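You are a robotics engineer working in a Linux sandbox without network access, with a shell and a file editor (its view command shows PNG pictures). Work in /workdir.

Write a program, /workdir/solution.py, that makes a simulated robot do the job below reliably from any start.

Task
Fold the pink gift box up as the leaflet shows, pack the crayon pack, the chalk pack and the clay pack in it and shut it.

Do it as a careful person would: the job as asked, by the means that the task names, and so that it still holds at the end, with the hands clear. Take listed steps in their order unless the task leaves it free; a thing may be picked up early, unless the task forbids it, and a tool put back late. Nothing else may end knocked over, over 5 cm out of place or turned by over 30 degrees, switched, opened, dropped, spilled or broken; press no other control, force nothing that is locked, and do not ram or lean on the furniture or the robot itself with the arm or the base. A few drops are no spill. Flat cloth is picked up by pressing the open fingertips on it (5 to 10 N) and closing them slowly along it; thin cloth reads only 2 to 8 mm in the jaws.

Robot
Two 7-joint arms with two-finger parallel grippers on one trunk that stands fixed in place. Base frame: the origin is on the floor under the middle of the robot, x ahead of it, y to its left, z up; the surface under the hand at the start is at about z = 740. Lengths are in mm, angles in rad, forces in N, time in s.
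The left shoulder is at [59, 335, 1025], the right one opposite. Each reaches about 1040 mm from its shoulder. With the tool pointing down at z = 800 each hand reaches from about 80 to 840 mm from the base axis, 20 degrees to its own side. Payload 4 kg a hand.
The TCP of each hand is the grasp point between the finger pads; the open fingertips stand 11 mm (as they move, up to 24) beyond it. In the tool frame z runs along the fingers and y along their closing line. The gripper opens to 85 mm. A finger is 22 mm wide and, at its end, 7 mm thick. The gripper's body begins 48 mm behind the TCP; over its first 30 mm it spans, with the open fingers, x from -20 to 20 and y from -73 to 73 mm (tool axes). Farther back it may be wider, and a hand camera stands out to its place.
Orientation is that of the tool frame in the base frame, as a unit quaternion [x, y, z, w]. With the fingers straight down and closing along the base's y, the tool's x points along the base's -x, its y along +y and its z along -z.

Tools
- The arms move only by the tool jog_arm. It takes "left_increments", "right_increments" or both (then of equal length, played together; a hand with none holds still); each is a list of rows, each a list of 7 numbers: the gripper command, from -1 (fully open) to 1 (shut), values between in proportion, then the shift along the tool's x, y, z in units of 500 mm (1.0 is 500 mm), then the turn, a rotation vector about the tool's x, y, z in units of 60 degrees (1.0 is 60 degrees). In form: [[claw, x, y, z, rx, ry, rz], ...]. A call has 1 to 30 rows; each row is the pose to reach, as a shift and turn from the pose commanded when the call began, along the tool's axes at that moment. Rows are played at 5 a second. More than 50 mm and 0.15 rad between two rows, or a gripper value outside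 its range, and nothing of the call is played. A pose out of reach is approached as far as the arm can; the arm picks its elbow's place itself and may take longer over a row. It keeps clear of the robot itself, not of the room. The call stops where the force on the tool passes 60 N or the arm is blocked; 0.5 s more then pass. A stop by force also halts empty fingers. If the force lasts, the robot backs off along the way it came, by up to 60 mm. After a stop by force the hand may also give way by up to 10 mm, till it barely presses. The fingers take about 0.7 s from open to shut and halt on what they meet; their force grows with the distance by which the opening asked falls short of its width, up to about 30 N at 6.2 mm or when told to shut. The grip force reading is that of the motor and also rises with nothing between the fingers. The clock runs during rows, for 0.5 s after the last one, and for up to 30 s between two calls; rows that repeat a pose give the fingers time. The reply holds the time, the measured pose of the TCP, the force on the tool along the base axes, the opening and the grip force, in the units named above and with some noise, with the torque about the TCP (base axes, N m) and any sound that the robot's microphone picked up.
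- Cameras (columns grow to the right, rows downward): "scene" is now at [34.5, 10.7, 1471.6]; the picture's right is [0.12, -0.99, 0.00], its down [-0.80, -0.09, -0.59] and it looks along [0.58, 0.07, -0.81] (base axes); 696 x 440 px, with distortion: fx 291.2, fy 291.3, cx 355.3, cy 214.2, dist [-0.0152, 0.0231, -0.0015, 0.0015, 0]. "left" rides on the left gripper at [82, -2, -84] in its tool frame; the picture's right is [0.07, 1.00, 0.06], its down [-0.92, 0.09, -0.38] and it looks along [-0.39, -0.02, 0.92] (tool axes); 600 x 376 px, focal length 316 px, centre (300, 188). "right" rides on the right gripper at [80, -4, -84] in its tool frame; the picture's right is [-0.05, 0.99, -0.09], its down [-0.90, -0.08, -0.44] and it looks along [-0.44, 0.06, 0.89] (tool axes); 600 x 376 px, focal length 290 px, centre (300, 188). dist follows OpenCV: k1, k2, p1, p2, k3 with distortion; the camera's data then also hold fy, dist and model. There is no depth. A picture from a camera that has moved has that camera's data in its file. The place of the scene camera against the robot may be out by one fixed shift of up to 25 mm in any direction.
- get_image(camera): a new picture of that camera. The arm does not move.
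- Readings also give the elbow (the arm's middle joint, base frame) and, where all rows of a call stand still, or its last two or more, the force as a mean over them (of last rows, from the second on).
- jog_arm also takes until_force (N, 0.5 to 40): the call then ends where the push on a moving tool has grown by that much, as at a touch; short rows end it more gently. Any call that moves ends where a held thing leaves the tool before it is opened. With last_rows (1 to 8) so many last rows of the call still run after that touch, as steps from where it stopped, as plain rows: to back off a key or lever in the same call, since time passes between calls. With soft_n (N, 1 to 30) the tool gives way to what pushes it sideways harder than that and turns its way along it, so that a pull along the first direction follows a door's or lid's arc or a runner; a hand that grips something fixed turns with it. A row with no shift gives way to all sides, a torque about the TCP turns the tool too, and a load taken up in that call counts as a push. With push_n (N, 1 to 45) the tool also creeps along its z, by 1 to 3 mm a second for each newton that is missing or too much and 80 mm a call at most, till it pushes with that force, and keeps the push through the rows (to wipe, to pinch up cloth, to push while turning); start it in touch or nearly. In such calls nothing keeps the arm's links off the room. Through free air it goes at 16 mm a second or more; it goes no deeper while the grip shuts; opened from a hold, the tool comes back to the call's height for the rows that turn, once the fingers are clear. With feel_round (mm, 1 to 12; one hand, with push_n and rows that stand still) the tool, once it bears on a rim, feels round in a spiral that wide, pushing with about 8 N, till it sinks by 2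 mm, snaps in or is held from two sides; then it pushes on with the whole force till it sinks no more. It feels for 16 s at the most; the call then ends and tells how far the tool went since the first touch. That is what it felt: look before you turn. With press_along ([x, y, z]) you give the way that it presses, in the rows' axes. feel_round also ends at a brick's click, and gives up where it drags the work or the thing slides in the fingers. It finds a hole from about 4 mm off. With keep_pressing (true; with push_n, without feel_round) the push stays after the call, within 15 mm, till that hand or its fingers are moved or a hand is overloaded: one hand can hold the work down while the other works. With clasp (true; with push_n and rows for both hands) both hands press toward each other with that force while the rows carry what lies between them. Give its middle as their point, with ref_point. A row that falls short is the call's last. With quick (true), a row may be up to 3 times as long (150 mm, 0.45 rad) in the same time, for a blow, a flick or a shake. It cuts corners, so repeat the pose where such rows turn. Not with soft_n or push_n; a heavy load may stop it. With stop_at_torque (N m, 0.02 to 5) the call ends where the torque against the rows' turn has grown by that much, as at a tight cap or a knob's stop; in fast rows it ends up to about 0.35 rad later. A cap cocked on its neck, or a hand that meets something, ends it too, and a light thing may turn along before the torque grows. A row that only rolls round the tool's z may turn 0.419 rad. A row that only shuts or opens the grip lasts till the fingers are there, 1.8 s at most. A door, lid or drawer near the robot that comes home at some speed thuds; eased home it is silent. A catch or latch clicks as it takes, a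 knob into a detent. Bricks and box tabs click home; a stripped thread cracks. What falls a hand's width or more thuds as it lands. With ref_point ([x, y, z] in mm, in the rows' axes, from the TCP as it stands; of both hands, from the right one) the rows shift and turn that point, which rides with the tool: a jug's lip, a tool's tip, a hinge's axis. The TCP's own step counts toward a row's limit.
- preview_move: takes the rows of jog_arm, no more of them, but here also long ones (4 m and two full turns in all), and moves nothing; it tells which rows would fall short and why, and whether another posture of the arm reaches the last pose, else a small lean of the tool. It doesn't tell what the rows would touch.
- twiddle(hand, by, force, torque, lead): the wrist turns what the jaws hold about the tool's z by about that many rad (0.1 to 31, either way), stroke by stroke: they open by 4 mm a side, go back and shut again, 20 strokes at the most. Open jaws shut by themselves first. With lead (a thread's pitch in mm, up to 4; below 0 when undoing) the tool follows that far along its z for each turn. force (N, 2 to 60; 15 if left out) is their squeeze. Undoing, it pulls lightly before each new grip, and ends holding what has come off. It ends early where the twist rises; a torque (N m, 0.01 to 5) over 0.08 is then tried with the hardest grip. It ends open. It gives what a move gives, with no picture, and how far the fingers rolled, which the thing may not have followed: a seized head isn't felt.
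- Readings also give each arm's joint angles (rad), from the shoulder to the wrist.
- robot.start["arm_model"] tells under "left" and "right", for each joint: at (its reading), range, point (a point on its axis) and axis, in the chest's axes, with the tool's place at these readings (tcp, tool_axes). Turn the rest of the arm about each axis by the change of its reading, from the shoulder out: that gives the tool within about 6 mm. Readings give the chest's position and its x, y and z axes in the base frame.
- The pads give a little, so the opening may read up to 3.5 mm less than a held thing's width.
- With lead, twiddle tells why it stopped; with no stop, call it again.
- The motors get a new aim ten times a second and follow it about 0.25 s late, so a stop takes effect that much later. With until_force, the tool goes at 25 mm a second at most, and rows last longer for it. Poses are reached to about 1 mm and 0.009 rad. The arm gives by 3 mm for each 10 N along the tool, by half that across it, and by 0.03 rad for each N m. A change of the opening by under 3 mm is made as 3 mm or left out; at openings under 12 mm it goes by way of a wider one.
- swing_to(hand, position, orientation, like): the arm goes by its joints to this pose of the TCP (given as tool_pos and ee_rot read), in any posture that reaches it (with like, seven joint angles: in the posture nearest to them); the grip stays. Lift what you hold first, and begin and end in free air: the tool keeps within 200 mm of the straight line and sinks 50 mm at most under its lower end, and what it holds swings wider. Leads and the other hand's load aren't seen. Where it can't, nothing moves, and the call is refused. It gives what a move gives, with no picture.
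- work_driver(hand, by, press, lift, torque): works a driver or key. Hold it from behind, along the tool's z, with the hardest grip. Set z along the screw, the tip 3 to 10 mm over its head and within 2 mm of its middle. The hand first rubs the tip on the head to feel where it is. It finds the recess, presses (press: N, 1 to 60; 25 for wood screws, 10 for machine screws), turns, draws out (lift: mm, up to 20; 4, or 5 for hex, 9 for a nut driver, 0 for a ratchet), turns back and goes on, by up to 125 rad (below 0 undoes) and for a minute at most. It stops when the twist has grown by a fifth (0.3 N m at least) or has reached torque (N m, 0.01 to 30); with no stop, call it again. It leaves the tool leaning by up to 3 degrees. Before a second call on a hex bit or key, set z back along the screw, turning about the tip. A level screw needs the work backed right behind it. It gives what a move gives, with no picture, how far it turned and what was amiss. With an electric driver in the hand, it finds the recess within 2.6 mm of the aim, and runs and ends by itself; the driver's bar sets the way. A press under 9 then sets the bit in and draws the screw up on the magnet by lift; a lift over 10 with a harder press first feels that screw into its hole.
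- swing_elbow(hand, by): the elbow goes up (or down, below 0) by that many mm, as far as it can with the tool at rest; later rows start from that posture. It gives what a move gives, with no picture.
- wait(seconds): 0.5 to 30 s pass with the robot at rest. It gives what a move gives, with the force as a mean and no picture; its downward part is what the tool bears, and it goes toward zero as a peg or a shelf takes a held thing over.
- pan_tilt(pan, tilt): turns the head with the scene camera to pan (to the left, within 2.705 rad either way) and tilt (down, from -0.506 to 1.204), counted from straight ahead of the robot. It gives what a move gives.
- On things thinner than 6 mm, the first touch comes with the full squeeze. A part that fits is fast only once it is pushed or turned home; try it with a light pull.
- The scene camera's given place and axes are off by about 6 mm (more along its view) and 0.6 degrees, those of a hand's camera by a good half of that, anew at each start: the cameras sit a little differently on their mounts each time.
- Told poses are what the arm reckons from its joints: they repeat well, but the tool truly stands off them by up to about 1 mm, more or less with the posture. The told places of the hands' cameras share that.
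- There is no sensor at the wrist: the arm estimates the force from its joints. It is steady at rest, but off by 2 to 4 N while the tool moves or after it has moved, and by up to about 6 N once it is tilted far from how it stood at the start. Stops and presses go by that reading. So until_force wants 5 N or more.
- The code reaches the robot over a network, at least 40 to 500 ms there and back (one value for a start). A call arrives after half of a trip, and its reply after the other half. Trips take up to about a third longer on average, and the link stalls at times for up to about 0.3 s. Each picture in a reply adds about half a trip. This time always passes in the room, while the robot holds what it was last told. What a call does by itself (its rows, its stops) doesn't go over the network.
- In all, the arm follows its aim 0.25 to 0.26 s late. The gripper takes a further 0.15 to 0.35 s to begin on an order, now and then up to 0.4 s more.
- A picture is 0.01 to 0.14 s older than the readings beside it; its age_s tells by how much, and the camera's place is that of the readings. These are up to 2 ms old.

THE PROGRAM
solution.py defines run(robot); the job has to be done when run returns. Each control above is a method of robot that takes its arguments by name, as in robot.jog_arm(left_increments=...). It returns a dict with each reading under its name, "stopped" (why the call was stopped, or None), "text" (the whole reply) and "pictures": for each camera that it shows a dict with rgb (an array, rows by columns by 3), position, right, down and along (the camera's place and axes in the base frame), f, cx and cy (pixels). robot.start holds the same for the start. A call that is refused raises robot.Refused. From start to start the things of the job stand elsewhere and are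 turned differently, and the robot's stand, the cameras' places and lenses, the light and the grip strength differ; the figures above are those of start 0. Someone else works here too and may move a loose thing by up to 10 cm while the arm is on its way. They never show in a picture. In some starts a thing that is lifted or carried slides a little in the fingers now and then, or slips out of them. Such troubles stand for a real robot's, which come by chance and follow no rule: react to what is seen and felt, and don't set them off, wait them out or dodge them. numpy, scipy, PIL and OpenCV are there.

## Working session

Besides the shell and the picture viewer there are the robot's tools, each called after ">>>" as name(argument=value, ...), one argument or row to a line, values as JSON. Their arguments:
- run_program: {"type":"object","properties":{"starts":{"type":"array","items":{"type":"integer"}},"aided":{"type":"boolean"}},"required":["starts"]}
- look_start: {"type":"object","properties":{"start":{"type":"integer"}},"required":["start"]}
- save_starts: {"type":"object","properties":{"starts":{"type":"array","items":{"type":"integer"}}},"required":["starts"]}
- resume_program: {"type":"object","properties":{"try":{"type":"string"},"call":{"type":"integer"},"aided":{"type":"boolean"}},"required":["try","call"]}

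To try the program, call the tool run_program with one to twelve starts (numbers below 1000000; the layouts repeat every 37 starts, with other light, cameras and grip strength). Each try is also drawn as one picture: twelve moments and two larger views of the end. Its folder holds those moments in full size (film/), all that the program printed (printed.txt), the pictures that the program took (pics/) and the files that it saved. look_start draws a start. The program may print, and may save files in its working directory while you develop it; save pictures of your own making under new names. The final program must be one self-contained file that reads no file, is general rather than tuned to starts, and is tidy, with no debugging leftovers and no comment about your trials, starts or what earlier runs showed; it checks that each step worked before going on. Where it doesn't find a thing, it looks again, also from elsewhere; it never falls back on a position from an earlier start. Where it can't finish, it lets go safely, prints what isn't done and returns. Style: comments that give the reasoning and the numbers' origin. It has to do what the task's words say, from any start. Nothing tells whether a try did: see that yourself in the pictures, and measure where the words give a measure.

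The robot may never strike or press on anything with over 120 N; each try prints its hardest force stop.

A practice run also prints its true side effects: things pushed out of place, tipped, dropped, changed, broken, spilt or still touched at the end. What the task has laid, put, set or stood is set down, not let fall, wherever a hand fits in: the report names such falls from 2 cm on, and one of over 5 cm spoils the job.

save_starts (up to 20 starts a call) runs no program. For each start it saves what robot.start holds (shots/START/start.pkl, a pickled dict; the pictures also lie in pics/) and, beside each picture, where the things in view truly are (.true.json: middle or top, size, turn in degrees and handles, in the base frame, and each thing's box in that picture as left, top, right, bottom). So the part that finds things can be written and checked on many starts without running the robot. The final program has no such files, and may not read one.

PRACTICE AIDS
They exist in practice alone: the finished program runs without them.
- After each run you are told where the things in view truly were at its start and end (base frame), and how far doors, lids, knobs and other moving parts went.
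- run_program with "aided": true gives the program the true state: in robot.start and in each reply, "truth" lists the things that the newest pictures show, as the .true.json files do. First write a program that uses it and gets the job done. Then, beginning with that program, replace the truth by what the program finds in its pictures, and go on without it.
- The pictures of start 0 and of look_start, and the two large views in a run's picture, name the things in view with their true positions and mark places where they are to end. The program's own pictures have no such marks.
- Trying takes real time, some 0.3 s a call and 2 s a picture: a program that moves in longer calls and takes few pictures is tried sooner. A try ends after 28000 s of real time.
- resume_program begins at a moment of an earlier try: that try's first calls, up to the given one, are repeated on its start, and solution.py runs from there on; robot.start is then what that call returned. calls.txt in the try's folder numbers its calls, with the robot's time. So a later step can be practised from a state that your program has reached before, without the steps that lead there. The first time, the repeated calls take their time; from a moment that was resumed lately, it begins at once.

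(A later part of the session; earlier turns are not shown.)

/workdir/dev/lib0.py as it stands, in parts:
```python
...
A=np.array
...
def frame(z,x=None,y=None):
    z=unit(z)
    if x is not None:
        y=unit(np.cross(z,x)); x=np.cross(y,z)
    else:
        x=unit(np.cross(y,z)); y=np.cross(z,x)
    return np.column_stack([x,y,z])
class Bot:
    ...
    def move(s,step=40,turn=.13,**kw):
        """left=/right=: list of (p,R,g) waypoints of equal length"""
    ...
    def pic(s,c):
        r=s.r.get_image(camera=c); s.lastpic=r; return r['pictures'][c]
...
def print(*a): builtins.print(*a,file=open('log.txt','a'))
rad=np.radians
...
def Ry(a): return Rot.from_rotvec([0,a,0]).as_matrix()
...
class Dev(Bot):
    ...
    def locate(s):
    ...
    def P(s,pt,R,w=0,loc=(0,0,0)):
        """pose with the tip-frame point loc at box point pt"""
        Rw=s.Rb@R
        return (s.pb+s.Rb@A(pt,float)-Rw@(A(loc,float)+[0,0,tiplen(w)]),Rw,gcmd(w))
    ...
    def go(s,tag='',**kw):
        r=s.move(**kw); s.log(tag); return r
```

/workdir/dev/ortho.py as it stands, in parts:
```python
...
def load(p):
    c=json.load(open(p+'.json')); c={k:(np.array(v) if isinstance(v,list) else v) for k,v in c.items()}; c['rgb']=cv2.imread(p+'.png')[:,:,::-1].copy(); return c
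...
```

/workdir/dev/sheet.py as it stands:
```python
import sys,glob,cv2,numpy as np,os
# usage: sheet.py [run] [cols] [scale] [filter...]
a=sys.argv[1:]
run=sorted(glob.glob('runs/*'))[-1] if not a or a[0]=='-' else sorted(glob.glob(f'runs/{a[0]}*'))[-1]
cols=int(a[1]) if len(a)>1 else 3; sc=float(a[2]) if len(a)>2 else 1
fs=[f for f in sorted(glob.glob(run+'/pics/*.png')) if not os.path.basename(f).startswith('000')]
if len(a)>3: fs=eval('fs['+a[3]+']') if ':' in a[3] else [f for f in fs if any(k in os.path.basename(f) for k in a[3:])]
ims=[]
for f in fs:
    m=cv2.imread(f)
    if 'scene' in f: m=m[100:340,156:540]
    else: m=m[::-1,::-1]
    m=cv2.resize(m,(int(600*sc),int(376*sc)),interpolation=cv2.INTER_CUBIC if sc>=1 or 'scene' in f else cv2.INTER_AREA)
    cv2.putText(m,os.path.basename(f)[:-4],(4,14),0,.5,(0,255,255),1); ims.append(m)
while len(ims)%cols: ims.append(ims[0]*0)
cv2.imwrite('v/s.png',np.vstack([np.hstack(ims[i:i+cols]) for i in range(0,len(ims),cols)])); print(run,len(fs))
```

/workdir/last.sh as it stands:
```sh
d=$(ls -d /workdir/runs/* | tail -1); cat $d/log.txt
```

```bash
cd /workdir
cat >> dev/lib0.py <<'E'
HAND={1:'left',-1:'right'}
def lean(du,dv,x): return frame(-A([np.tan(rad(du)),np.tan(rad(dv)),1]),x=x)
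def low(R,w=0):
    """lowest fingertip corner"""
    return (-11*np.sign(R[2,0]),-(w/2+6)*np.sign(R[2,1]),0)
def farc(a,r,v,z0=1.5): return A([-56.6-r*np.cos(rad(a)),v,z0+r*np.sin(rad(a))])
def fR(s,a,side):
    """gripper on the front wall at fold angle a, leaning to its own side"""
    return Ry(rad(a-90))@lean(0,s*side,[0,-s,0])
E
cat > dev/s1.py <<'E'
def front(b):
    LH=lean(20,35,[0,-1,0]); w=40; loc=(0,-w/2,0); V=-25
    RV=lambda t:fR(-1,90-t,0)
    b.go('a',right=[b.P([-125,-125,150],RV(12),w,loc)],left=[b.P([20,40,200],LH)])
    b.move(right=[b.P([-122,V,10],RV(12),w,loc)],left=[b.P([15,0,20],LH,0,low(LH))])
    b.go(f'z',right=[b.P([-122,V,-.5],RV(12),w,loc)],left=[b.P([15,0,-13],LH,0,low(LH))],step=4)
    b.go(f'push',right=[b.P(farc(0,44,V,-.5),RV(12),w,loc)],step=4)
    b.go(f'lift',right=[b.P(farc(a,42,V,1),RV(12),w,loc) for a in range(5,51,5)],step=8)
    b.go('rel',right=[b.P(farc(a,r,V,1),RV(12),w,loc) for a,r in((40,50),(30,56),(25,75))],step=8)
    b.go('in',right=[b.P([-125,V,4],RV(20),w,loc)]*2+[b.P([-103,V,4],RV(20),w,loc)],step=8)
    b.go('up',right=[b.P([-98,V,14],RV(20),w,loc),b.P([-88,V,24],RV(20),w,loc),b.P([-72,V,30],RV(15),w,loc)],step=8)
    b.go('up',right=[b.P([-60,V,26],RV(0),w,loc)],step=8)
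    b.go('close',right=[b.P([-58,V,26],RV(0),x,(0,-x/2,0)) for x in (34,28,22,16,10)])
    b.go('off',left=[b.P([15,0,20],LH,0,low(LH)),b.P([15,180,150],LH,0,low(LH))],right=[b.P([-56.6,V,26],fR(-1,90,0),10),b.P([-56.6,V+15,28],fR(-1,90,30),10)])
    b.locate()
    G=lambda a,dz=0:b.P(farc(a,27,-10)+[0,0,dz],fR(-1,a,30),0)
    b.go('grip',right=[G(90)])
    b.go('over',right=[G(a,-2) for a in range(90,141,5)])
    b.pic('scene')
    b.go('back',right=[G(a,0) for a in range(140,64,-5)])
    b.go('lift',right=[G(55,70)],step=10)
    b.pic('scene')
def run(robot):
    b=Dev(robot); b.locate()
    front(b)
E
cat dev/lib0.py dev/s1.py > solution.py
```

```text
(no output)
```

>>> run_program(
  starts=[30],
  aided=true,
)

```text
start 30: the program ran to its end; ended at 39 s after 17 calls; force stops 0; side effects: gift box front is still touched; picture: runs/015_start30/film.png
truly, at the start (base frame, mm): pink gift box middle [450.0, 192.0, 745.0], turned -92.0 degrees; crayon pack middle [746.0, -181.0, 758.0], turned 84.0 degrees; pink gift box inside top [454.0, 192.0, 746.0], turned -92.0 degrees; chalk pack middle [667.0, -203.0, 761.0], turned -95.0 degrees; clay pack middle [593.0, -215.0, 759.0], turned -42.0 degrees; orange paint bottle middle [447.0, -338.0, 806.0], turned -78.0 degrees; gift board middle [678.0, -205.0, 746.0], turned 104.0 degrees; pink gift box front wall middle [365.0, 195.0, 745.0], turned to 0.0 degrees (shut 90.0, open 0.0); pink gift box right inner wall middle [443.0, 5.0, 745.0], turned to 0.0 degrees (shut 90.0, open 0.0); pink gift box right outer wall middle [446.0, 69.0, 745.0], turned to -0.0 degrees (shut 90.0, open 0.0); pink gift box back wall middle [536.0, 189.0, 745.0], turned to -0.0 degrees (shut 90.0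, open 0.0); pink gift box right front ear middle [362.0, 80.0, 745.0], turned to -0.0 degrees (shut 90.0, open 0.0); pink gift box right wall top middle [444.0, 37.0, 745.0], turned to 0.0 degrees (shut 90.0, open 0.0); pink gift box left outer wall middle [455.0, 314.0, 745.0], turned to -0.0 degrees (shut 90.0, open 0.0); pink gift box left front ear middle [371.0, 310.0, 745.0], turned to -0.0 degrees (shut 90.0, open 0.0); pink gift box right back ear middle [530.0, 74.0, 745.0], turned to 0.0 degrees (shut 90.0, open 0.0)
truly, at the end (base frame, mm): pink gift box middle [461.0, 213.0, 802.0], turned -93.0 degrees; crayon pack middle [746.0, -181.0, 758.0], turned 84.0 degrees; pink gift box inside top [465.0, 213.0, 803.0], turned -93.0 degrees; chalk pack middle [667.0, -203.0, 761.0], turned -95.0 degrees; clay pack middle [593.0, -215.0, 759.0], turned -42.0 degrees; pink gift box front wall middle [390.0, 217.0, 837.0], turned to 43.3 degrees (shut 90.0, open 0.0); pink gift box right front ear middle [383.0, 103.0, 837.0], turned to -1.1 degrees (shut 90.0, open 0.0); pink gift box left wall top middle [470.0, 368.0, 801.0], turned to 0.0 degrees (shut 90.0, open 0.0); pink gift box left inner wall middle [472.0, 399.0, 801.0], turned to 0.0 degrees (shut 90.0, open 0.0); pink gift box left front ear middle [396.0, 332.0, 836.0], turned to -1.1 degrees (shut 90.0, open 0.0); pink gift box left outer wall middle [468.0, 335.0, 801.0], turned to 0.1 degrees (shut 90.0, open 0.0); pink gift box right outer wall middle [454.0, 91.0, 803.0], turned to 0.0 degrees (shut 90.0, open 0.0); pink gift box right wall top middle [452.0, 58.0, 803.0], turned to 0.0 degrees (shut 90.0, open 0.0); pink gift box left back ear middle [550.0, 323.0, 784.0], turned to 0.1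 degrees (shut 90.0, open 0.0); pink gift box right inner wall middle [451.0, 27.0, 803.0], turned to 0.0 degrees (shut 90.0, open 0.0); pink gift box back wall middle [545.0, 208.0, 784.0], turned to -0.0 degrees (shut 90.0, open 0.0)
truly, parts that move: pink gift box front wall turns from 90 (shut) to 0 (open) degrees: 0 at the start, 0 to 138.3 on the way, 43.3 at the end; pink gift box right inner wall turns from 90 (shut) to 0 (open) degrees: 0 at the start, 0 to 0 on the way, 0 at the end; pink gift box right outer wall turns from 90 (shut) to 0 (open) degrees: -0 at the start, -0 to 0.1 on the way, 0 at the end; pink gift box back wall turns from 90 (shut) to 0 (open) degrees: -0 at the start, -0 to -0 on the way, -0 at the end; pink gift box right front ear turns from 90 (shut) to 0 (open) degrees: -0 at the start, -3.6 to -0 on the way, -1.1 at the end; pink gift box right wall top turns from 90 (shut) to 0 (open) degrees: 0 at the start, 0 to 0 on the way, 0 at the end; pink gift box left outer wall turns from 90 (shut) to 0 (open) degrees: -0 at the start, -0 to 0.1 on the way, 0.1 at the end; pink gift box left front ear turns from 90 (shut) to 0 (open) degrees: -0 at the start, -3.6 to 0.1 on the way, -1.1 at the end
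```

```bash
cd /workdir; ./last.sh; python3 dev/sheet.py - 2 1
```

```text
a t=3.5 box[0, 0, 2] y-2 t0  |l 20.2,39.9,198.9 F-0,-0,-1 |r -105.7,-125.1,154.4 F0,-1,1
z t=8.0 box[0, 0, 2] y-2 t0  |l 11.3,-9.0,7.6 F-6,3,27 |r -103.1,-25.0,5.3 F-2,-1,5
push t=10.0 box[4, 0, 2] y-2 t0  |l 14.2,-8.5,7.8 F-3,4,26 |r -89.1,-24.3,4.9 F-13,-1,6
lift t=13.4 box[5, 0, 2] y-2 t0 F=34 |l 15.5,-8.6,7.8 F-1,3,26 |r -76.0,-25.1,37.5 F-15,-4,4
rel t=15.6 box[5, 0, 2] y-2 t0 F=13 |l 15.5,-8.6,7.8 F-1,3,26 |r -104.9,-25.1,37.2 F-1,0,1
in t=18.0 box[5, 0, 2] y-2 t0 F=13 |l 15.5,-8.6,7.8 F-1,4,26 |r -85.9,-24.5,10.7 F-4,0,2
up t=20.3 box[5, 0, 2] y-2 t0 F=61 |l 15.5,-8.6,7.8 F-1,4,26 |r -55.3,-24.3,36.1 F-8,2,4
up t=21.7 box[5, 0, 2] y-2 t0 F=81 |l 15.5,-8.6,7.8 F-2,4,26 |r -41.1,-24.6,27.2 F-6,0,5
close t=23.6 box[5, 0, 2] y-2 t0 F=84 |l 15.5,-8.7,7.8 F-1,4,26 |r -53.1,-24.7,26.3 F-4,1,1
off t=26.6 box[10, 11, 2] y-3 t0 F=75 |l 12.2,169.7,157.1 F1,1,-2 |r -56.7,-10.1,30.1 F-1,-2,4
grip t=28.1 box[1, 10, 2] y-3 t0 F=89 |l -0.8,158.4,157.2 F1,1,-2 |r -56.5,-9.9,29.0 F-0,-2,3
over t=31.1 box[1, 11, 2] y-3 t0 F=138 rfe=-2 lfe=-2 |l -0.8,158.4,157.3 F1,0,-2 |r -36.0,-9.6,20.1 F-2,-2,8
back t=35.8 box[0, 10, 2] y-3 t0 F=65 rfe=-1 lfe=-1 |l -0.8,158.5,157.0 F1,1,-2 |r -67.9,-10.0,26.4 F1,1,4
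lift t=38.1 box[-1, 10, 59] y-3 t12 F=43 rfe=-1 lfe=-1 |l -0.8,158.5,157.0 F1,1,-2 |r -71.5,-10.3,94.1 F-1,-1,2
runs/015_start30 2
```

```bash
cd /workdir; cat dev/lib0.py; cat dev/s1.py; cat last.sh; ls; ls runs
```

```text
import numpy as np, cv2, json, pickle
from scipy.spatial.transform import Rotation as Rot, Slerp
A=np.array
def unit(v):
    v=A(v,float); return v/np.linalg.norm(v)
def frame(z,x=None,y=None):
    z=unit(z)
    if x is not None:
        y=unit(np.cross(z,x)); x=np.cross(y,z)
    else:
        x=unit(np.cross(y,z)); y=np.cross(z,x)
    return np.column_stack([x,y,z])
class Bot:
    def __init__(s,robot):
        s.r=robot; s.last=robot.start; s.cmd={}; s.g={}
        for h in('left','right'):
            s.cmd[h]=s.pose(h); s.g[h]=float(np.clip(1-2*s.last[h+'_opening']/85,-1,1))
    def pose(s,h):
        return A(s.last[h+'_tool_pos'],float),Rot.from_quat(s.last[h+'_ee_rot']).as_matrix()
    def force(s,h): return A(s.last[h+'_contact_force'],float)
    def swing(s,h,p,R,like=None):
        kw={} if like is None else {'like':list(like)}
        s.last=s.r.swing_to(hand=h,position=list(map(float,p)),orientation=Rot.from_matrix(R).as_quat().tolist(),**kw)
        s.cmd[h]=(A(p,float),R)
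    def move(s,step=40,turn=.13,**kw):
        """left=/right=: list of (p,R,g) waypoints of equal length"""
        W={h:kw.pop(h) for h in('left','right') if h in kw}
        n=len(next(iter(W.values()))); rows={h:[] for h in W}
        cur={h:(*s.cmd[h],s.g[h]) for h in W}
        for i in range(n):
            nx={h:tuple(c if w is None else w for w,c in zip(W[h][i],cur[h])) for h in W}
            k=1
            for h in W:
                k=max(k,int(np.ceil(np.linalg.norm(A(nx[h][0])-cur[h][0])/step)),int(np.ceil(Rot.from_matrix(cur[h][1].T@nx[h][1]).magnitude()/turn)))
            for h in W:
                rv=Rot.from_matrix(cur[h][1].T@nx[h][1]).as_rotvec()
                for j in range(1,k+1):
                    t=j/k
                    rows[h].append((cur[h][0]+(A(nx[h][0])-cur[h][0])*t,cur[h][1]@Rot.from_rotvec(rv*t).as_matrix(),nx[h][2]))
                cur[h]=(A(nx[h][0],float),nx[h][1],nx[h][2])
        N=len(next(iter(rows.values())))
        for a in range(0,N,30):
            args={}
            for h in W:
                p0,R0=s.cmd[h]
                args[h+'_increments']=[[float(g),*(R0.T@(p-p0)/500).tolist(),*(Rot.from_matrix(R0.T@R).as_rotvec()/(np.pi/3)).tolist()] for p,R,g in rows[h][a:a+30]]
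            s.last=s.r.jog_arm(**args,**kw)
            for h in W:
                p,R,g=rows[h][a:a+30][-1]; s.g[h]=g
                s.cmd[h]=s.pose(h) if (s.last['stopped'] or 'push_n' in kw) else (p,R)
                m=s.pose(h); e=np.linalg.norm(m[0]-s.cmd[h][0]); an=Rot.from_matrix(m[1].T@s.cmd[h][1]).magnitude()
                if e>4+.6*np.linalg.norm(s.force(h)) or an>.03+.004*np.linalg.norm(s.force(h)):
                    print('  SHORT',h,round(e,1),round(an,3),s.last[h+'_joint angles']); s.cmd[h]=m
            if s.last['stopped']:
                return False
        return True
    def pic(s,c):
        r=s.r.get_image(camera=c); s.lastpic=r; return r['pictures'][c]
import re,builtins
def print(*a): builtins.print(*a,file=open('log.txt','a'))
rad=np.radians
def gcmd(w): return 1-2*w/85
def tiplen(w): return 11+np.sqrt(57.5**2-(w/2-5.5)**2)-44
SH={'back wall':'B','front wall':'F','left outer wall':'LO','right outer wall':'RO','left back ear':'lbe','right back ear':'rbe','left front ear':'lfe','right front ear':'rfe','left wall top':'LT','right wall top':'RT','lid':'lid','left inner wall':'LI','right inner wall':'RI','left lid wing':'lw','right lid wing':'rw','tuck flap':'tk'}
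def Rz(a): return Rot.from_rotvec([0,0,a]).as_matrix()
def Ry(a): return Rot.from_rotvec([0,a,0]).as_matrix()
def Rx(a): return Rot.from_rotvec([a,0,0]).as_matrix()
class Dev(Bot):
    def truth(s): return {t['name']:t for t in s.last.get('truth',[])}
    def locate(s):
        T=s.truth(); B=T['pink gift box']
        s.Rb=Rz(rad(B['yaw']+90)); s.pb=A([*B['centre'][:2],B['centre'][2]-1.5])
        M={'back wall':(56.6,0),'front wall':(-56.6,0),'left outer wall':(0,93.3),'right outer wall':(0,-93.3)}
        X=[(m,T['pink gift box '+k]['pivot']) for k,m in M.items() if 'pink gift box '+k in T]+[((0,0),B['centre'])]
        m=A([x[0] for x in X]);p=A([x[1][:2] for x in X])
        if len(X)>=4:
            m0=m-m.mean(0);p0=p-p.mean(0)
            a=np.arctan2((m0[:,0]*p0[:,1]-m0[:,1]*p0[:,0]).sum(),(m0*p0).sum()); a=(a+rad(B['yaw']+90))/2; s.Rb=Rz(a)
        s.pb[:2]=(p-m@s.Rb[:2,:2].T).mean(0)
        s.pb[2]=(B['centre'][2]-1.5+B['foot_top_z'][0])/2
    def P(s,pt,R,w=0,loc=(0,0,0)):
        """pose with the tip-frame point loc at box point pt"""
        Rw=s.Rb@R
        return (s.pb+s.Rb@A(pt,float)-Rw@(A(loc,float)+[0,0,tiplen(w)]),Rw,gcmd(w))
    def log(s,tag=''):
        T=s.truth(); o=f"{tag} t={s.last['time_s']}"
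        if 'pink gift box' in T:
            B=T['pink gift box']; o+=f" box{(s.Rb.T@(A(B['centre'])-s.pb)).round().astype(int).tolist()} y{B['yaw']+90:.0f} t{B['tilt']:.0f}"
        o+=' '+' '.join(f"{SH[k[14:]]}={t['now']:.0f}" for k,t in T.items() if k[14:] in SH and abs(t['now'])>.5)
        for h in('left','right'):
            p,R=s.pose(h); tip=s.Rb.T@(p+R[:,2]*tiplen(max(0,s.last[h+'_opening']))-s.pb)
            o+=f" |{h[0]} "+','.join(f'{x:.1f}' for x in tip)+' F'+','.join(f'{x:.0f}' for x in s.Rb.T@s.force(h))
            e=np.linalg.norm(p-s.cmd[h][0]); a=Rot.from_matrix(R.T@s.cmd[h][1]).magnitude()
            pass
        ex=[l for l in s.last['text'].split('\n') if not re.match(r'(time_s|left|right|chest|head)',l)]
        print(o,*[e[:110] for e in ex])
    def go(s,tag='',**kw):
        r=s.move(**kw); s.log(tag); return r
HAND={1:'left',-1:'right'}
def lean(du,dv,x): return frame(-A([np.tan(rad(du)),np.tan(rad(dv)),1]),x=x)
def low(R,w=0):
    """lowest fingertip corner"""
    return (-11*np.sign(R[2,0]),-(w/2+6)*np.sign(R[2,1]),0)
def farc(a,r,v,z0=1.5): return A([-56.6-r*np.cos(rad(a)),v,z0+r*np.sin(rad(a))])
def fR(s,a,side):
    """gripper on the front wall at fold angle a, leaning to its own side"""
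    return Ry(rad(a-90))@lean(0,s*side,[0,-s,0])
def front(b):
    LH=lean(20,35,[0,-1,0]); w=40; loc=(0,-w/2,0); V=-25
    RV=lambda t:fR(-1,90-t,0)
    b.go('a',right=[b.P([-125,-125,150],RV(12),w,loc)],left=[b.P([20,40,200],LH)])
    b.move(right=[b.P([-122,V,10],RV(12),w,loc)],left=[b.P([15,0,20],LH,0,low(LH))])
    b.go(f'z',right=[b.P([-122,V,-.5],RV(12),w,loc)],left=[b.P([15,0,-13],LH,0,low(LH))],step=4)
    b.go(f'push',right=[b.P(farc(0,44,V,-.5),RV(12),w,loc)],step=4)
    b.go(f'lift',right=[b.P(farc(a,42,V,1),RV(12),w,loc) for a in range(5,51,5)],step=8)
    b.go('rel',right=[b.P(farc(a,r,V,1),RV(12),w,loc) for a,r in((40,50),(30,56),(25,75))],step=8)
    b.go('in',right=[b.P([-125,V,4],RV(20),w,loc)]*2+[b.P([-103,V,4],RV(20),w,loc)],step=8)
    b.go('up',right=[b.P([-98,V,14],RV(20),w,loc),b.P([-88,V,24],RV(20),w,loc),b.P([-72,V,30],RV(15),w,loc)],step=8)
    b.go('up',right=[b.P([-60,V,26],RV(0),w,loc)],step=8)
    b.go('close',right=[b.P([-58,V,26],RV(0),x,(0,-x/2,0)) for x in (34,28,22,16,10)])
    b.go('off',left=[b.P([15,0,20],LH,0,low(LH)),b.P([15,180,150],LH,0,low(LH))],right=[b.P([-56.6,V,26],fR(-1,90,0),10),b.P([-56.6,V+15,28],fR(-1,90,30),10)])
    b.locate()
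    G=lambda a,dz=0:b.P(farc(a,27,-10)+[0,0,dz],fR(-1,a,30),0)
    b.go('grip',right=[G(90)])
    b.go('over',right=[G(a,-2) for a in range(90,141,5)])
    b.pic('scene')
    b.go('back',right=[G(a,0) for a in range(140,64,-5)])
    b.go('lift',right=[G(55,70)],step=10)
    b.pic('scene')
def run(robot):
    b=Dev(robot); b.locate()
    front(b)
d=$(ls -d /workdir/runs/* | tail -1); cat $d/log.txt
dev
last.sh
pics
runs
shots
solution.py
start0
v
003_start0
004_start30
005_start3
006_start3
007_start3
008_start30
009_start30
010_start30
011_start30
012_start30
013_start0
014_start0
015_start30
```

```bash
cd /workdir; ls runs/015_start30 runs/015_start30/*/ ; cat runs/015_start30/log.txt; ls dev v; cat shots/30/pics/*scene*.true.json | head -c 3000
```

```text
runs/015_start30:
calls.txt
film
film.png
log.txt
pics
printed.txt
solution.py

runs/015_start30/film/:
00_0s.png
01_5s.png
02_5s.png
03_13s.png
04_20s.png
05_27s.png
06_27s.png
07_31s.png
08_38s.png
09_38s.png
10_38s.png
11_39s.png

runs/015_start30/pics/:
000_left.json
000_left.png
000_right.json
000_right.png
000_scene.json
000_scene.png
018_scene.json
018_scene.png
022_scene.json
022_scene.png
a t=3.5 box[0, 0, 2] y-2 t0  |l 20.2,39.9,198.9 F-0,-0,-1 |r -105.7,-125.1,154.4 F0,-1,1
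z t=8.0 box[0, 0, 2] y-2 t0  |l 11.3,-9.0,7.6 F-6,3,27 |r -103.1,-25.0,5.3 F-2,-1,5
push t=10.0 box[4, 0, 2] y-2 t0  |l 14.2,-8.5,7.8 F-3,4,26 |r -89.1,-24.3,4.9 F-13,-1,6
lift t=13.4 box[5, 0, 2] y-2 t0 F=34 |l 15.5,-8.6,7.8 F-1,3,26 |r -76.0,-25.1,37.5 F-15,-4,4
rel t=15.6 box[5, 0, 2] y-2 t0 F=13 |l 15.5,-8.6,7.8 F-1,3,26 |r -104.9,-25.1,37.2 F-1,0,1
in t=18.0 box[5, 0, 2] y-2 t0 F=13 |l 15.5,-8.6,7.8 F-1,4,26 |r -85.9,-24.5,10.7 F-4,0,2
up t=20.3 box[5, 0, 2] y-2 t0 F=61 |l 15.5,-8.6,7.8 F-1,4,26 |r -55.3,-24.3,36.1 F-8,2,4
up t=21.7 box[5, 0, 2] y-2 t0 F=81 |l 15.5,-8.6,7.8 F-2,4,26 |r -41.1,-24.6,27.2 F-6,0,5
close t=23.6 box[5, 0, 2] y-2 t0 F=84 |l 15.5,-8.7,7.8 F-1,4,26 |r -53.1,-24.7,26.3 F-4,1,1
off t=26.6 box[10, 11, 2] y-3 t0 F=75 |l 12.2,169.7,157.1 F1,1,-2 |r -56.7,-10.1,30.1 F-1,-2,4
grip t=28.1 box[1, 10, 2] y-3 t0 F=89 |l -0.8,158.4,157.2 F1,1,-2 |r -56.5,-9.9,29.0 F-0,-2,3
over t=31.1 box[1, 11, 2] y-3 t0 F=138 rfe=-2 lfe=-2 |l -0.8,158.4,157.3 F1,0,-2 |r -36.0,-9.6,20.1 F-2,-2,8
back t=35.8 box[0, 10, 2] y-3 t0 F=65 rfe=-1 lfe=-1 |l -0.8,158.5,157.0 F1,1,-2 |r -67.9,-10.0,26.4 F1,1,4
lift t=38.1 box[-1, 10, 59] y-3 t12 F=43 rfe=-1 lfe=-1 |l -0.8,158.5,157.0 F1,1,-2 |r -71.5,-10.3,94.1 F-1,-1,2
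dev:
e1.py
e2.py
e3.py
geo.py
lib0.py
maps.py
ortho.py
s1.py
sheet.py

v:
a.png
b.png
s.png
{"time_s": 0.0, "things": [{"name": "pink gift box", "centre": [450.0, 192.0, 745.0], "size": [186.0, 113.0, 3.0], "yaw": -92.0, "tilt": 0, "foot_top_z": [743.0, 746.0], "box": [254, 236, 331, 278]}, {"name": "crayon pack", "centre": [746.0, -181.0, 758.0], "size": [94.0, 49.0, 17.0], "yaw": 84.0, "tilt": 0, "foot_top_z": [749.0, 766.0], "box": [408, 168, 439, 185]}, {"name": "pink gift box inside", "top": [454.0, 192.0, 746.0], "size": [142.0, 86.0], "yaw": -92.0}, {"name": "chalk pack", "centre": [667.0, -203.0, 761.0], "size": [86.0, 44.0, 24.0], "yaw": -95.0, "tilt": 0, "foot_top_z": [749.0, 773.0], "box": [418, 185, 448, 204]}, {"name": "clay pack", "centre": [593.0, -215.0, 759.0], "size": [67.0, 38.0, 19.0], "yaw": -42.0, "tilt": 0, "foot_top_z": [749.0, 768.0], "box": [428, 202, 452, 226]}, {"name": "orange paint bottle", "centre": [447.0, -338.0, 806.0], "size": [48.0, 48.0, 126.0], "yaw": -78.0, "tilt": 0, "foot_top_z": [743.0, 870.0], "box": [483, 230, 517, 269]}, {"name": "gift board", "centre": [678.0, -205.0, 746.0], "size": [144.0, 258.0, 6.0], "yaw": 104.0, "tilt": 0, "foot_top_z": [743.0, 749.0], "box": [398, 163, 472, 232]}, {"name": "pink gift box front wall", "centre": [365.0, 195.0, 745.0], "moves": "turns", "axis": [0.04, 1.0, 0.0], "pivot": [394.0, 194.0, 745.0], "now": 0.0, "shut_open": [90.0, 0.0], "box": [248, 273, 324, 299]}, {"name": "pink gift box right inner wall", "centre": [443.0, 5.0, 745.0], "handles": [[442.0, -15.0, 745.0]], "moves": "turns", "axis": [-1.0, 0.04, 0.0], "pivot": [444.0, 34.0, 745.0], "now": 0.0, "shut_open": [90.0, 0.0], "box": [350, 242, 375, 278]}, {"name": "pink gift box right outer wall", "centre": [446.0, 69.0, 745.0], "moves":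 "turns", "axis": [-1.0, 0.04, 0.0], "pivot": [447.0, 99.0, 745.0], "now": -0.0, "shut_open": [90.0, 0.0], "box": [325, 240, 352, 279]}, {"name": "pink gift box back wall", "centre": [536.0, 189.0, 745.0], "moves": "turns", "axis": [-0.04, -1.0, 0.0], "pivot": [507.0, 190.0, 745.0], "now": -0.0, "shut_open": [90.0, 0.0], "box": [265, 220, 332, 240]}, {"name": "pink gift box right front ear", "centre": [362.0, 80.0, 745.0], "handles": [[365.0, 61.0, 745.0]], "moves": "turns", "axis": [-1.0, 0.04, 0.0], "pivot": [361.0, 105.0, 745.0], "now": -0.0, "shut_open": [90.0, 0.0], "box": [321, 278, 344, 298]}, {"name": "pink gift box right wall top", "centre": [444.0, 37.0, 745.0], "moves": "turns", "axis": [-1.0, 0.04, 0.0], "pivot": [444.0, 41.0, 745.0], "now": 0.0, "shut_open": [90.0, 0.0], "box": [349, 241, 354, 278]}, {"name": "pink gift box left outer wall", "centre": [455.0, 314.0, 745.0], "moves": "turns", "axis": [1.0, -0.04, 0.0], "pivot": [454.0, 285.0, 745.0], "now": -0.0, "shut_open": [90.0, 0.0], "box": [231, 234, 264, 274]}, {"name": "pink gift box left front ear", "centre": [371.0, 310.0, 745.0], "handles": [[375.0, 329.0, 745.0]], "moves": "turns", "axis": [1.0, -0.04, 0.0], "pivot": [368.0, 285.0, 745.0], "now": -0.0, "shut_open": [90.0, 0.0], "box": [230, 273
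```

>>> look_start(
  start=30,
)

```text
time_s: 0.0
left_tool_pos: [425.6, 175.4, 1062.8]
left_ee_rot: [0.001, 1.0, -0.001, 0.0]
left_contact_force: [0.0, 0.0, 0.0]
left_wrist_torque: [0.0, 0.0, 0.0]
left_opening: 85.2
left_grasp_force: 0.1
left_joint angles: [-0.065, 0.265, -0.604, 1.548, 0.15, 1.375, 2.592]
left_elbow: [165.9, 343.0, 1431.9]
right_tool_pos: [499.0, -215.3, 979.5]
right_ee_rot: [0.0, 1.0, 0.0, 0.0]
right_contact_force: [0.0, 0.0, 0.0]
right_wrist_torque: [0.0, 0.0, 0.0]
right_opening: 85.2
right_grasp_force: 0.1
right_joint angles: [-0.314, 0.562, -0.911, 1.55, 0.459, 1.257, 2.475]
right_elbow: [267.2, -404.9, 1383.0]
chest position: [-0.1, -0.1, 1024.9]
chest axes: [[1.0, -0.0001, 0.0], [0.0001, 1.0, 0.0], [0.0, 0.0, 1.0]]
head pan, tilt: [0.023, 0.929]
pictures: runs/016_start30/pics/000_scene.png, runs/016_start30/pics/000_right.png, runs/016_start30/pics/000_left.png
```

View /workdir/runs/016_start30/pics/000_scene.png

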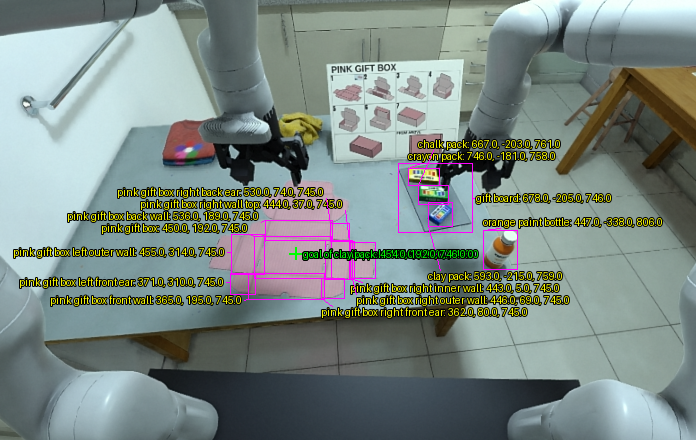

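View /workdir/runs/015_start30/film.png

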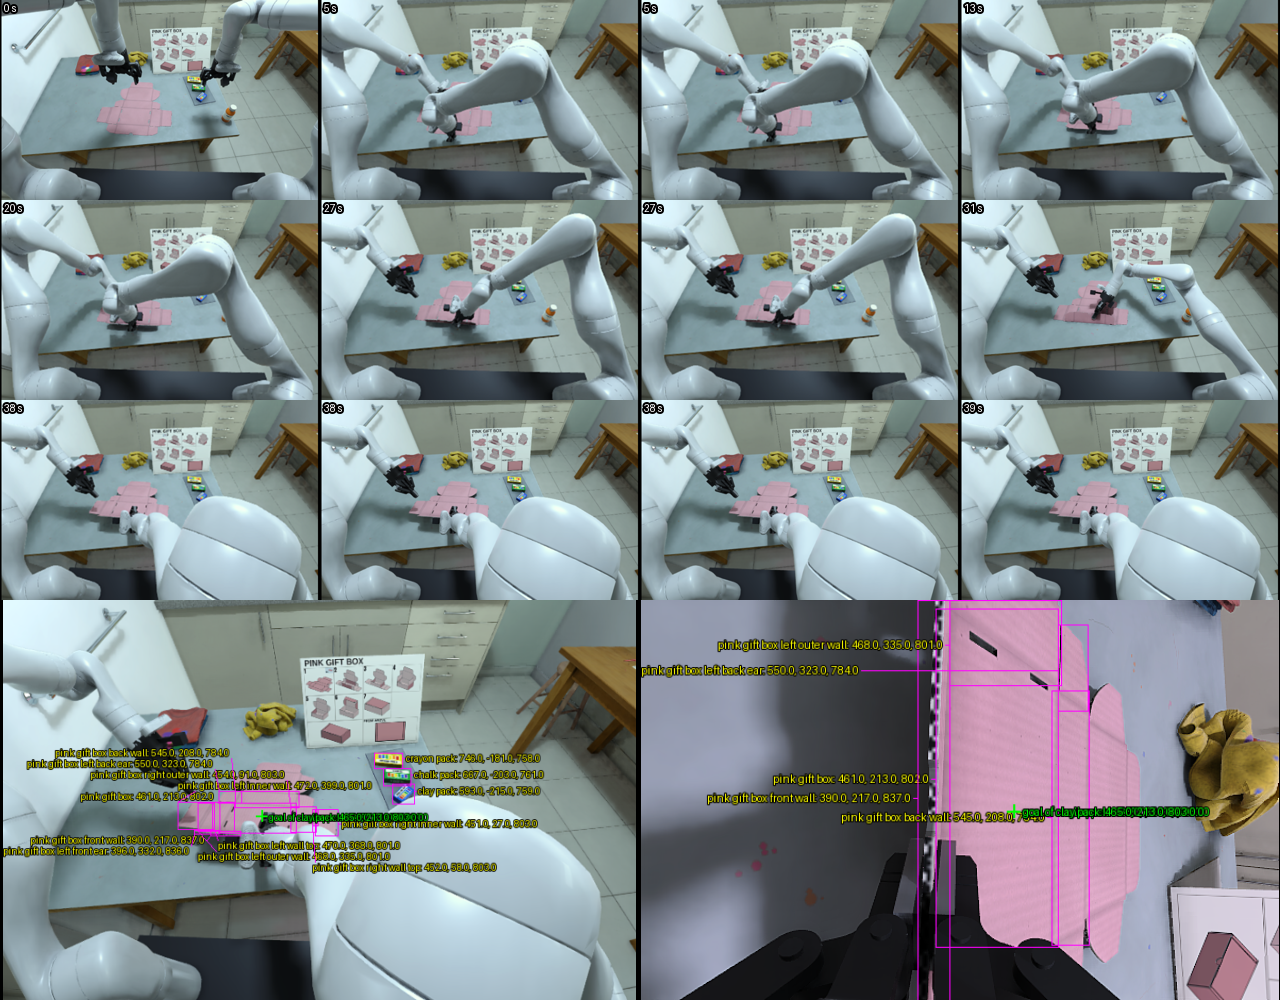

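```bash
cd /workdir; python3 -c "
import json
d=json.load(open('shots/30/pics/000_scene.true.json'))
for t in d['things']: print(t)
" | cut -c1-260; ls shots/30/pics; cat dev/ortho.py dev/geo.py
```

```text
{'name': 'pink gift box', 'centre': [450.0, 192.0, 745.0], 'size': [186.0, 113.0, 3.0], 'yaw': -92.0, 'tilt': 0, 'foot_top_z': [743.0, 746.0], 'box': [254, 236, 331, 278]}
{'name': 'crayon pack', 'centre': [746.0, -181.0, 758.0], 'size': [94.0, 49.0, 17.0], 'yaw': 84.0, 'tilt': 0, 'foot_top_z': [749.0, 766.0], 'box': [408, 168, 439, 185]}
{'name': 'pink gift box inside', 'top': [454.0, 192.0, 746.0], 'size': [142.0, 86.0], 'yaw': -92.0}
{'name': 'chalk pack', 'centre': [667.0, -203.0, 761.0], 'size': [86.0, 44.0, 24.0], 'yaw': -95.0, 'tilt': 0, 'foot_top_z': [749.0, 773.0], 'box': [418, 185, 448, 204]}
{'name': 'clay pack', 'centre': [593.0, -215.0, 759.0], 'size': [67.0, 38.0, 19.0], 'yaw': -42.0, 'tilt': 0, 'foot_top_z': [749.0, 768.0], 'box': [428, 202, 452, 226]}
{'name': 'orange paint bottle', 'centre': [447.0, -338.0, 806.0], 'size': [48.0, 48.0, 126.0], 'yaw': -78.0, 'tilt': 0, 'foot_top_z': [743.0, 870.0], 'box': [483, 230, 517, 269]}
{'name': 'gift board', 'centre': [678.0, -205.0, 746.0], 'size': [144.0, 258.0, 6.0], 'yaw': 104.0, 'tilt': 0, 'foot_top_z': [743.0, 749.0], 'box': [398, 163, 472, 232]}
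{'name': 'pink gift box front wall', 'centre': [365.0, 195.0, 745.0], 'moves': 'turns', 'axis': [0.04, 1.0, 0.0], 'pivot': [394.0, 194.0, 745.0], 'now': 0.0, 'shut_open': [90.0, 0.0], 'box': [248, 273, 324, 299]}
{'name': 'pink gift box right inner wall', 'centre': [443.0, 5.0, 745.0], 'handles': [[442.0, -15.0, 745.0]], 'moves': 'turns', 'axis': [-1.0, 0.04, 0.0], 'pivot': [444.0, 34.0, 745.0], 'now': 0.0, 'shut_open': [90.0, 0.0], 'box': [350, 242, 375, 278]}
{'name': 'pink gift box right outer wall', 'centre': [446.0, 69.0, 745.0], 'moves': 'turns', 'axis': [-1.0, 0.04, 0.0], 'pivot': [447.0, 99.0, 745.0], 'now': -0.0, 'shut_open': [90.0, 0.0], 'box': [325, 240, 352, 279]}
{'name': 'pink gift box back wall', 'centre': [536.0, 189.0, 745.0], 'moves': 'turns', 'axis': [-0.04, -1.0, 0.0], 'pivot': [507.0, 190.0, 745.0], 'now': -0.0, 'shut_open': [90.0, 0.0], 'box': [265, 220, 332, 240]}
{'name': 'pink gift box right front ear', 'centre': [362.0, 80.0, 745.0], 'handles': [[365.0, 61.0, 745.0]], 'moves': 'turns', 'axis': [-1.0, 0.04, 0.0], 'pivot': [361.0, 105.0, 745.0], 'now': -0.0, 'shut_open': [90.0, 0.0], 'box': [321, 278, 344, 298]}
{'name': 'pink gift box right wall top', 'centre': [444.0, 37.0, 745.0], 'moves': 'turns', 'axis': [-1.0, 0.04, 0.0], 'pivot': [444.0, 41.0, 745.0], 'now': 0.0, 'shut_open': [90.0, 0.0], 'box': [349, 241, 354, 278]}
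{'name': 'pink gift box left outer wall', 'centre': [455.0, 314.0, 745.0], 'moves': 'turns', 'axis': [1.0, -0.04, 0.0], 'pivot': [454.0, 285.0, 745.0], 'now': -0.0, 'shut_open': [90.0, 0.0], 'box': [231, 234, 264, 274]}
{'name': 'pink gift box left front ear', 'centre': [371.0, 310.0, 745.0], 'handles': [[375.0, 329.0, 745.0]], 'moves': 'turns', 'axis': [1.0, -0.04, 0.0], 'pivot': [368.0, 285.0, 745.0], 'now': -0.0, 'shut_open': [90.0, 0.0], 'box': [230, 273, 255, 294]}
{'name': 'pink gift box right back ear', 'centre': [530.0, 74.0, 745.0], 'handles': [[525.0, 54.0, 745.0]], 'moves': 'turns', 'axis': [-1.0, 0.04, 0.0], 'pivot': [533.0, 99.0, 745.0], 'now': 0.0, 'shut_open': [90.0, 0.0], 'box': [330, 223, 349, 241]}
000_left.json
000_left.png
000_left.true.json
000_right.json
000_right.png
000_right.true.json
000_scene.json
000_scene.png
000_scene.true.json
import json,numpy as np,cv2
def load(p):
    c=json.load(open(p+'.json')); c={k:(np.array(v) if isinstance(v,list) else v) for k,v in c.items()}; c['rgb']=cv2.imread(p+'.png')[:,:,::-1].copy(); return c
def proj(c,P):
    d=P-c['position']; z=d@c['along']; x=d@c['right']/z; y=d@c['down']/z
    if 'dist' in c:
        k1,k2,p1,p2,k3=c['dist']; r=x*x+y*y; f=1+k1*r+k2*r*r+k3*r**3
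        x,y=x*f+2*p1*x*y+p2*(r+2*x*x),y*f+p1*(r+2*y*y)+2*p2*x*y
    return np.stack([c['cx']+c['f']*x,c['cy']+c.get('fy',c['f'])*y],-1)
if __name__=='__main__':
    a=np.radians(-18); u=np.array([np.cos(a),np.sin(a),0]); v=np.array([-u[1],u[0],0])
    U,V=np.meshgrid(np.arange(300,-130,-.5),np.arange(230,-230,-.5),indexing='ij')
    P=np.array([501.2,195.4,742])+U[...,None]*u+V[...,None]*v
    out=[]
    for n in ['runs/003_start0/pics/009_left','shots/0/pics/000_left']:
        c=load(n); m=proj(c,P).astype(np.float32); im=cv2.remap(c['rgb'],m[...,0],m[...,1],cv2.INTER_CUBIC)[:,:,::-1].copy()
        for x in range(-200,201,50):
            for y in range(-100,301,50): cv2.drawMarker(im,(int((230-x)*2),int((300-y)*2)),(255,0,0),0,8)
        out.append(im)
    cv2.imwrite('v/a.png',np.hstack(out))
import json,glob,numpy as np,collections
acc=collections.defaultdict(list)
for s in range(37):
    d={}
    for c in ['scene','left','right']:
        for t in json.load(open(f'shots/{s}/pics/000_{c}.true.json'))['things']:
            d[t['name']]=t
    B=d['pink gift box']; P={k[14:]:v for k,v in d.items() if k.startswith('pink gift box ') and 'pivot' in v}
    try:
        dv=sum(np.array(P['left '+n]['centre'])-np.array(P['right '+n]['centre']) for n in ['outer wall','back ear','front ear'])
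    except KeyError: continue
    v=dv/np.linalg.norm(dv); u=np.array([v[1],-v[0],0])
    c=np.mean([P[a+n]['pivot'] for a in('left ','right ') for n in ['outer wall']]+[P['front wall']['pivot'],P['back wall']['pivot'],B['centre']],0)
    for k,t in P.items():
        f=lambda p:[(np.array(p)-c)@u,(np.array(p)-c)@v,p[2]-B['foot_top_z'][0]]
        acc[k].append(f(t['pivot'])+f(t['centre'])+f(t.get('handles',[c])[0]))
    acc['th'].append([B['foot_top_z'][1]-B['foot_top_z'][0]])
for k,a in acc.items(): print(k,len(a),np.mean(a,0).round(1))
names=collections.Counter(t['name'] for f in glob.glob('shots/*/pics/*true.json') for t in json.load(open(f))['things']); print(names)
```

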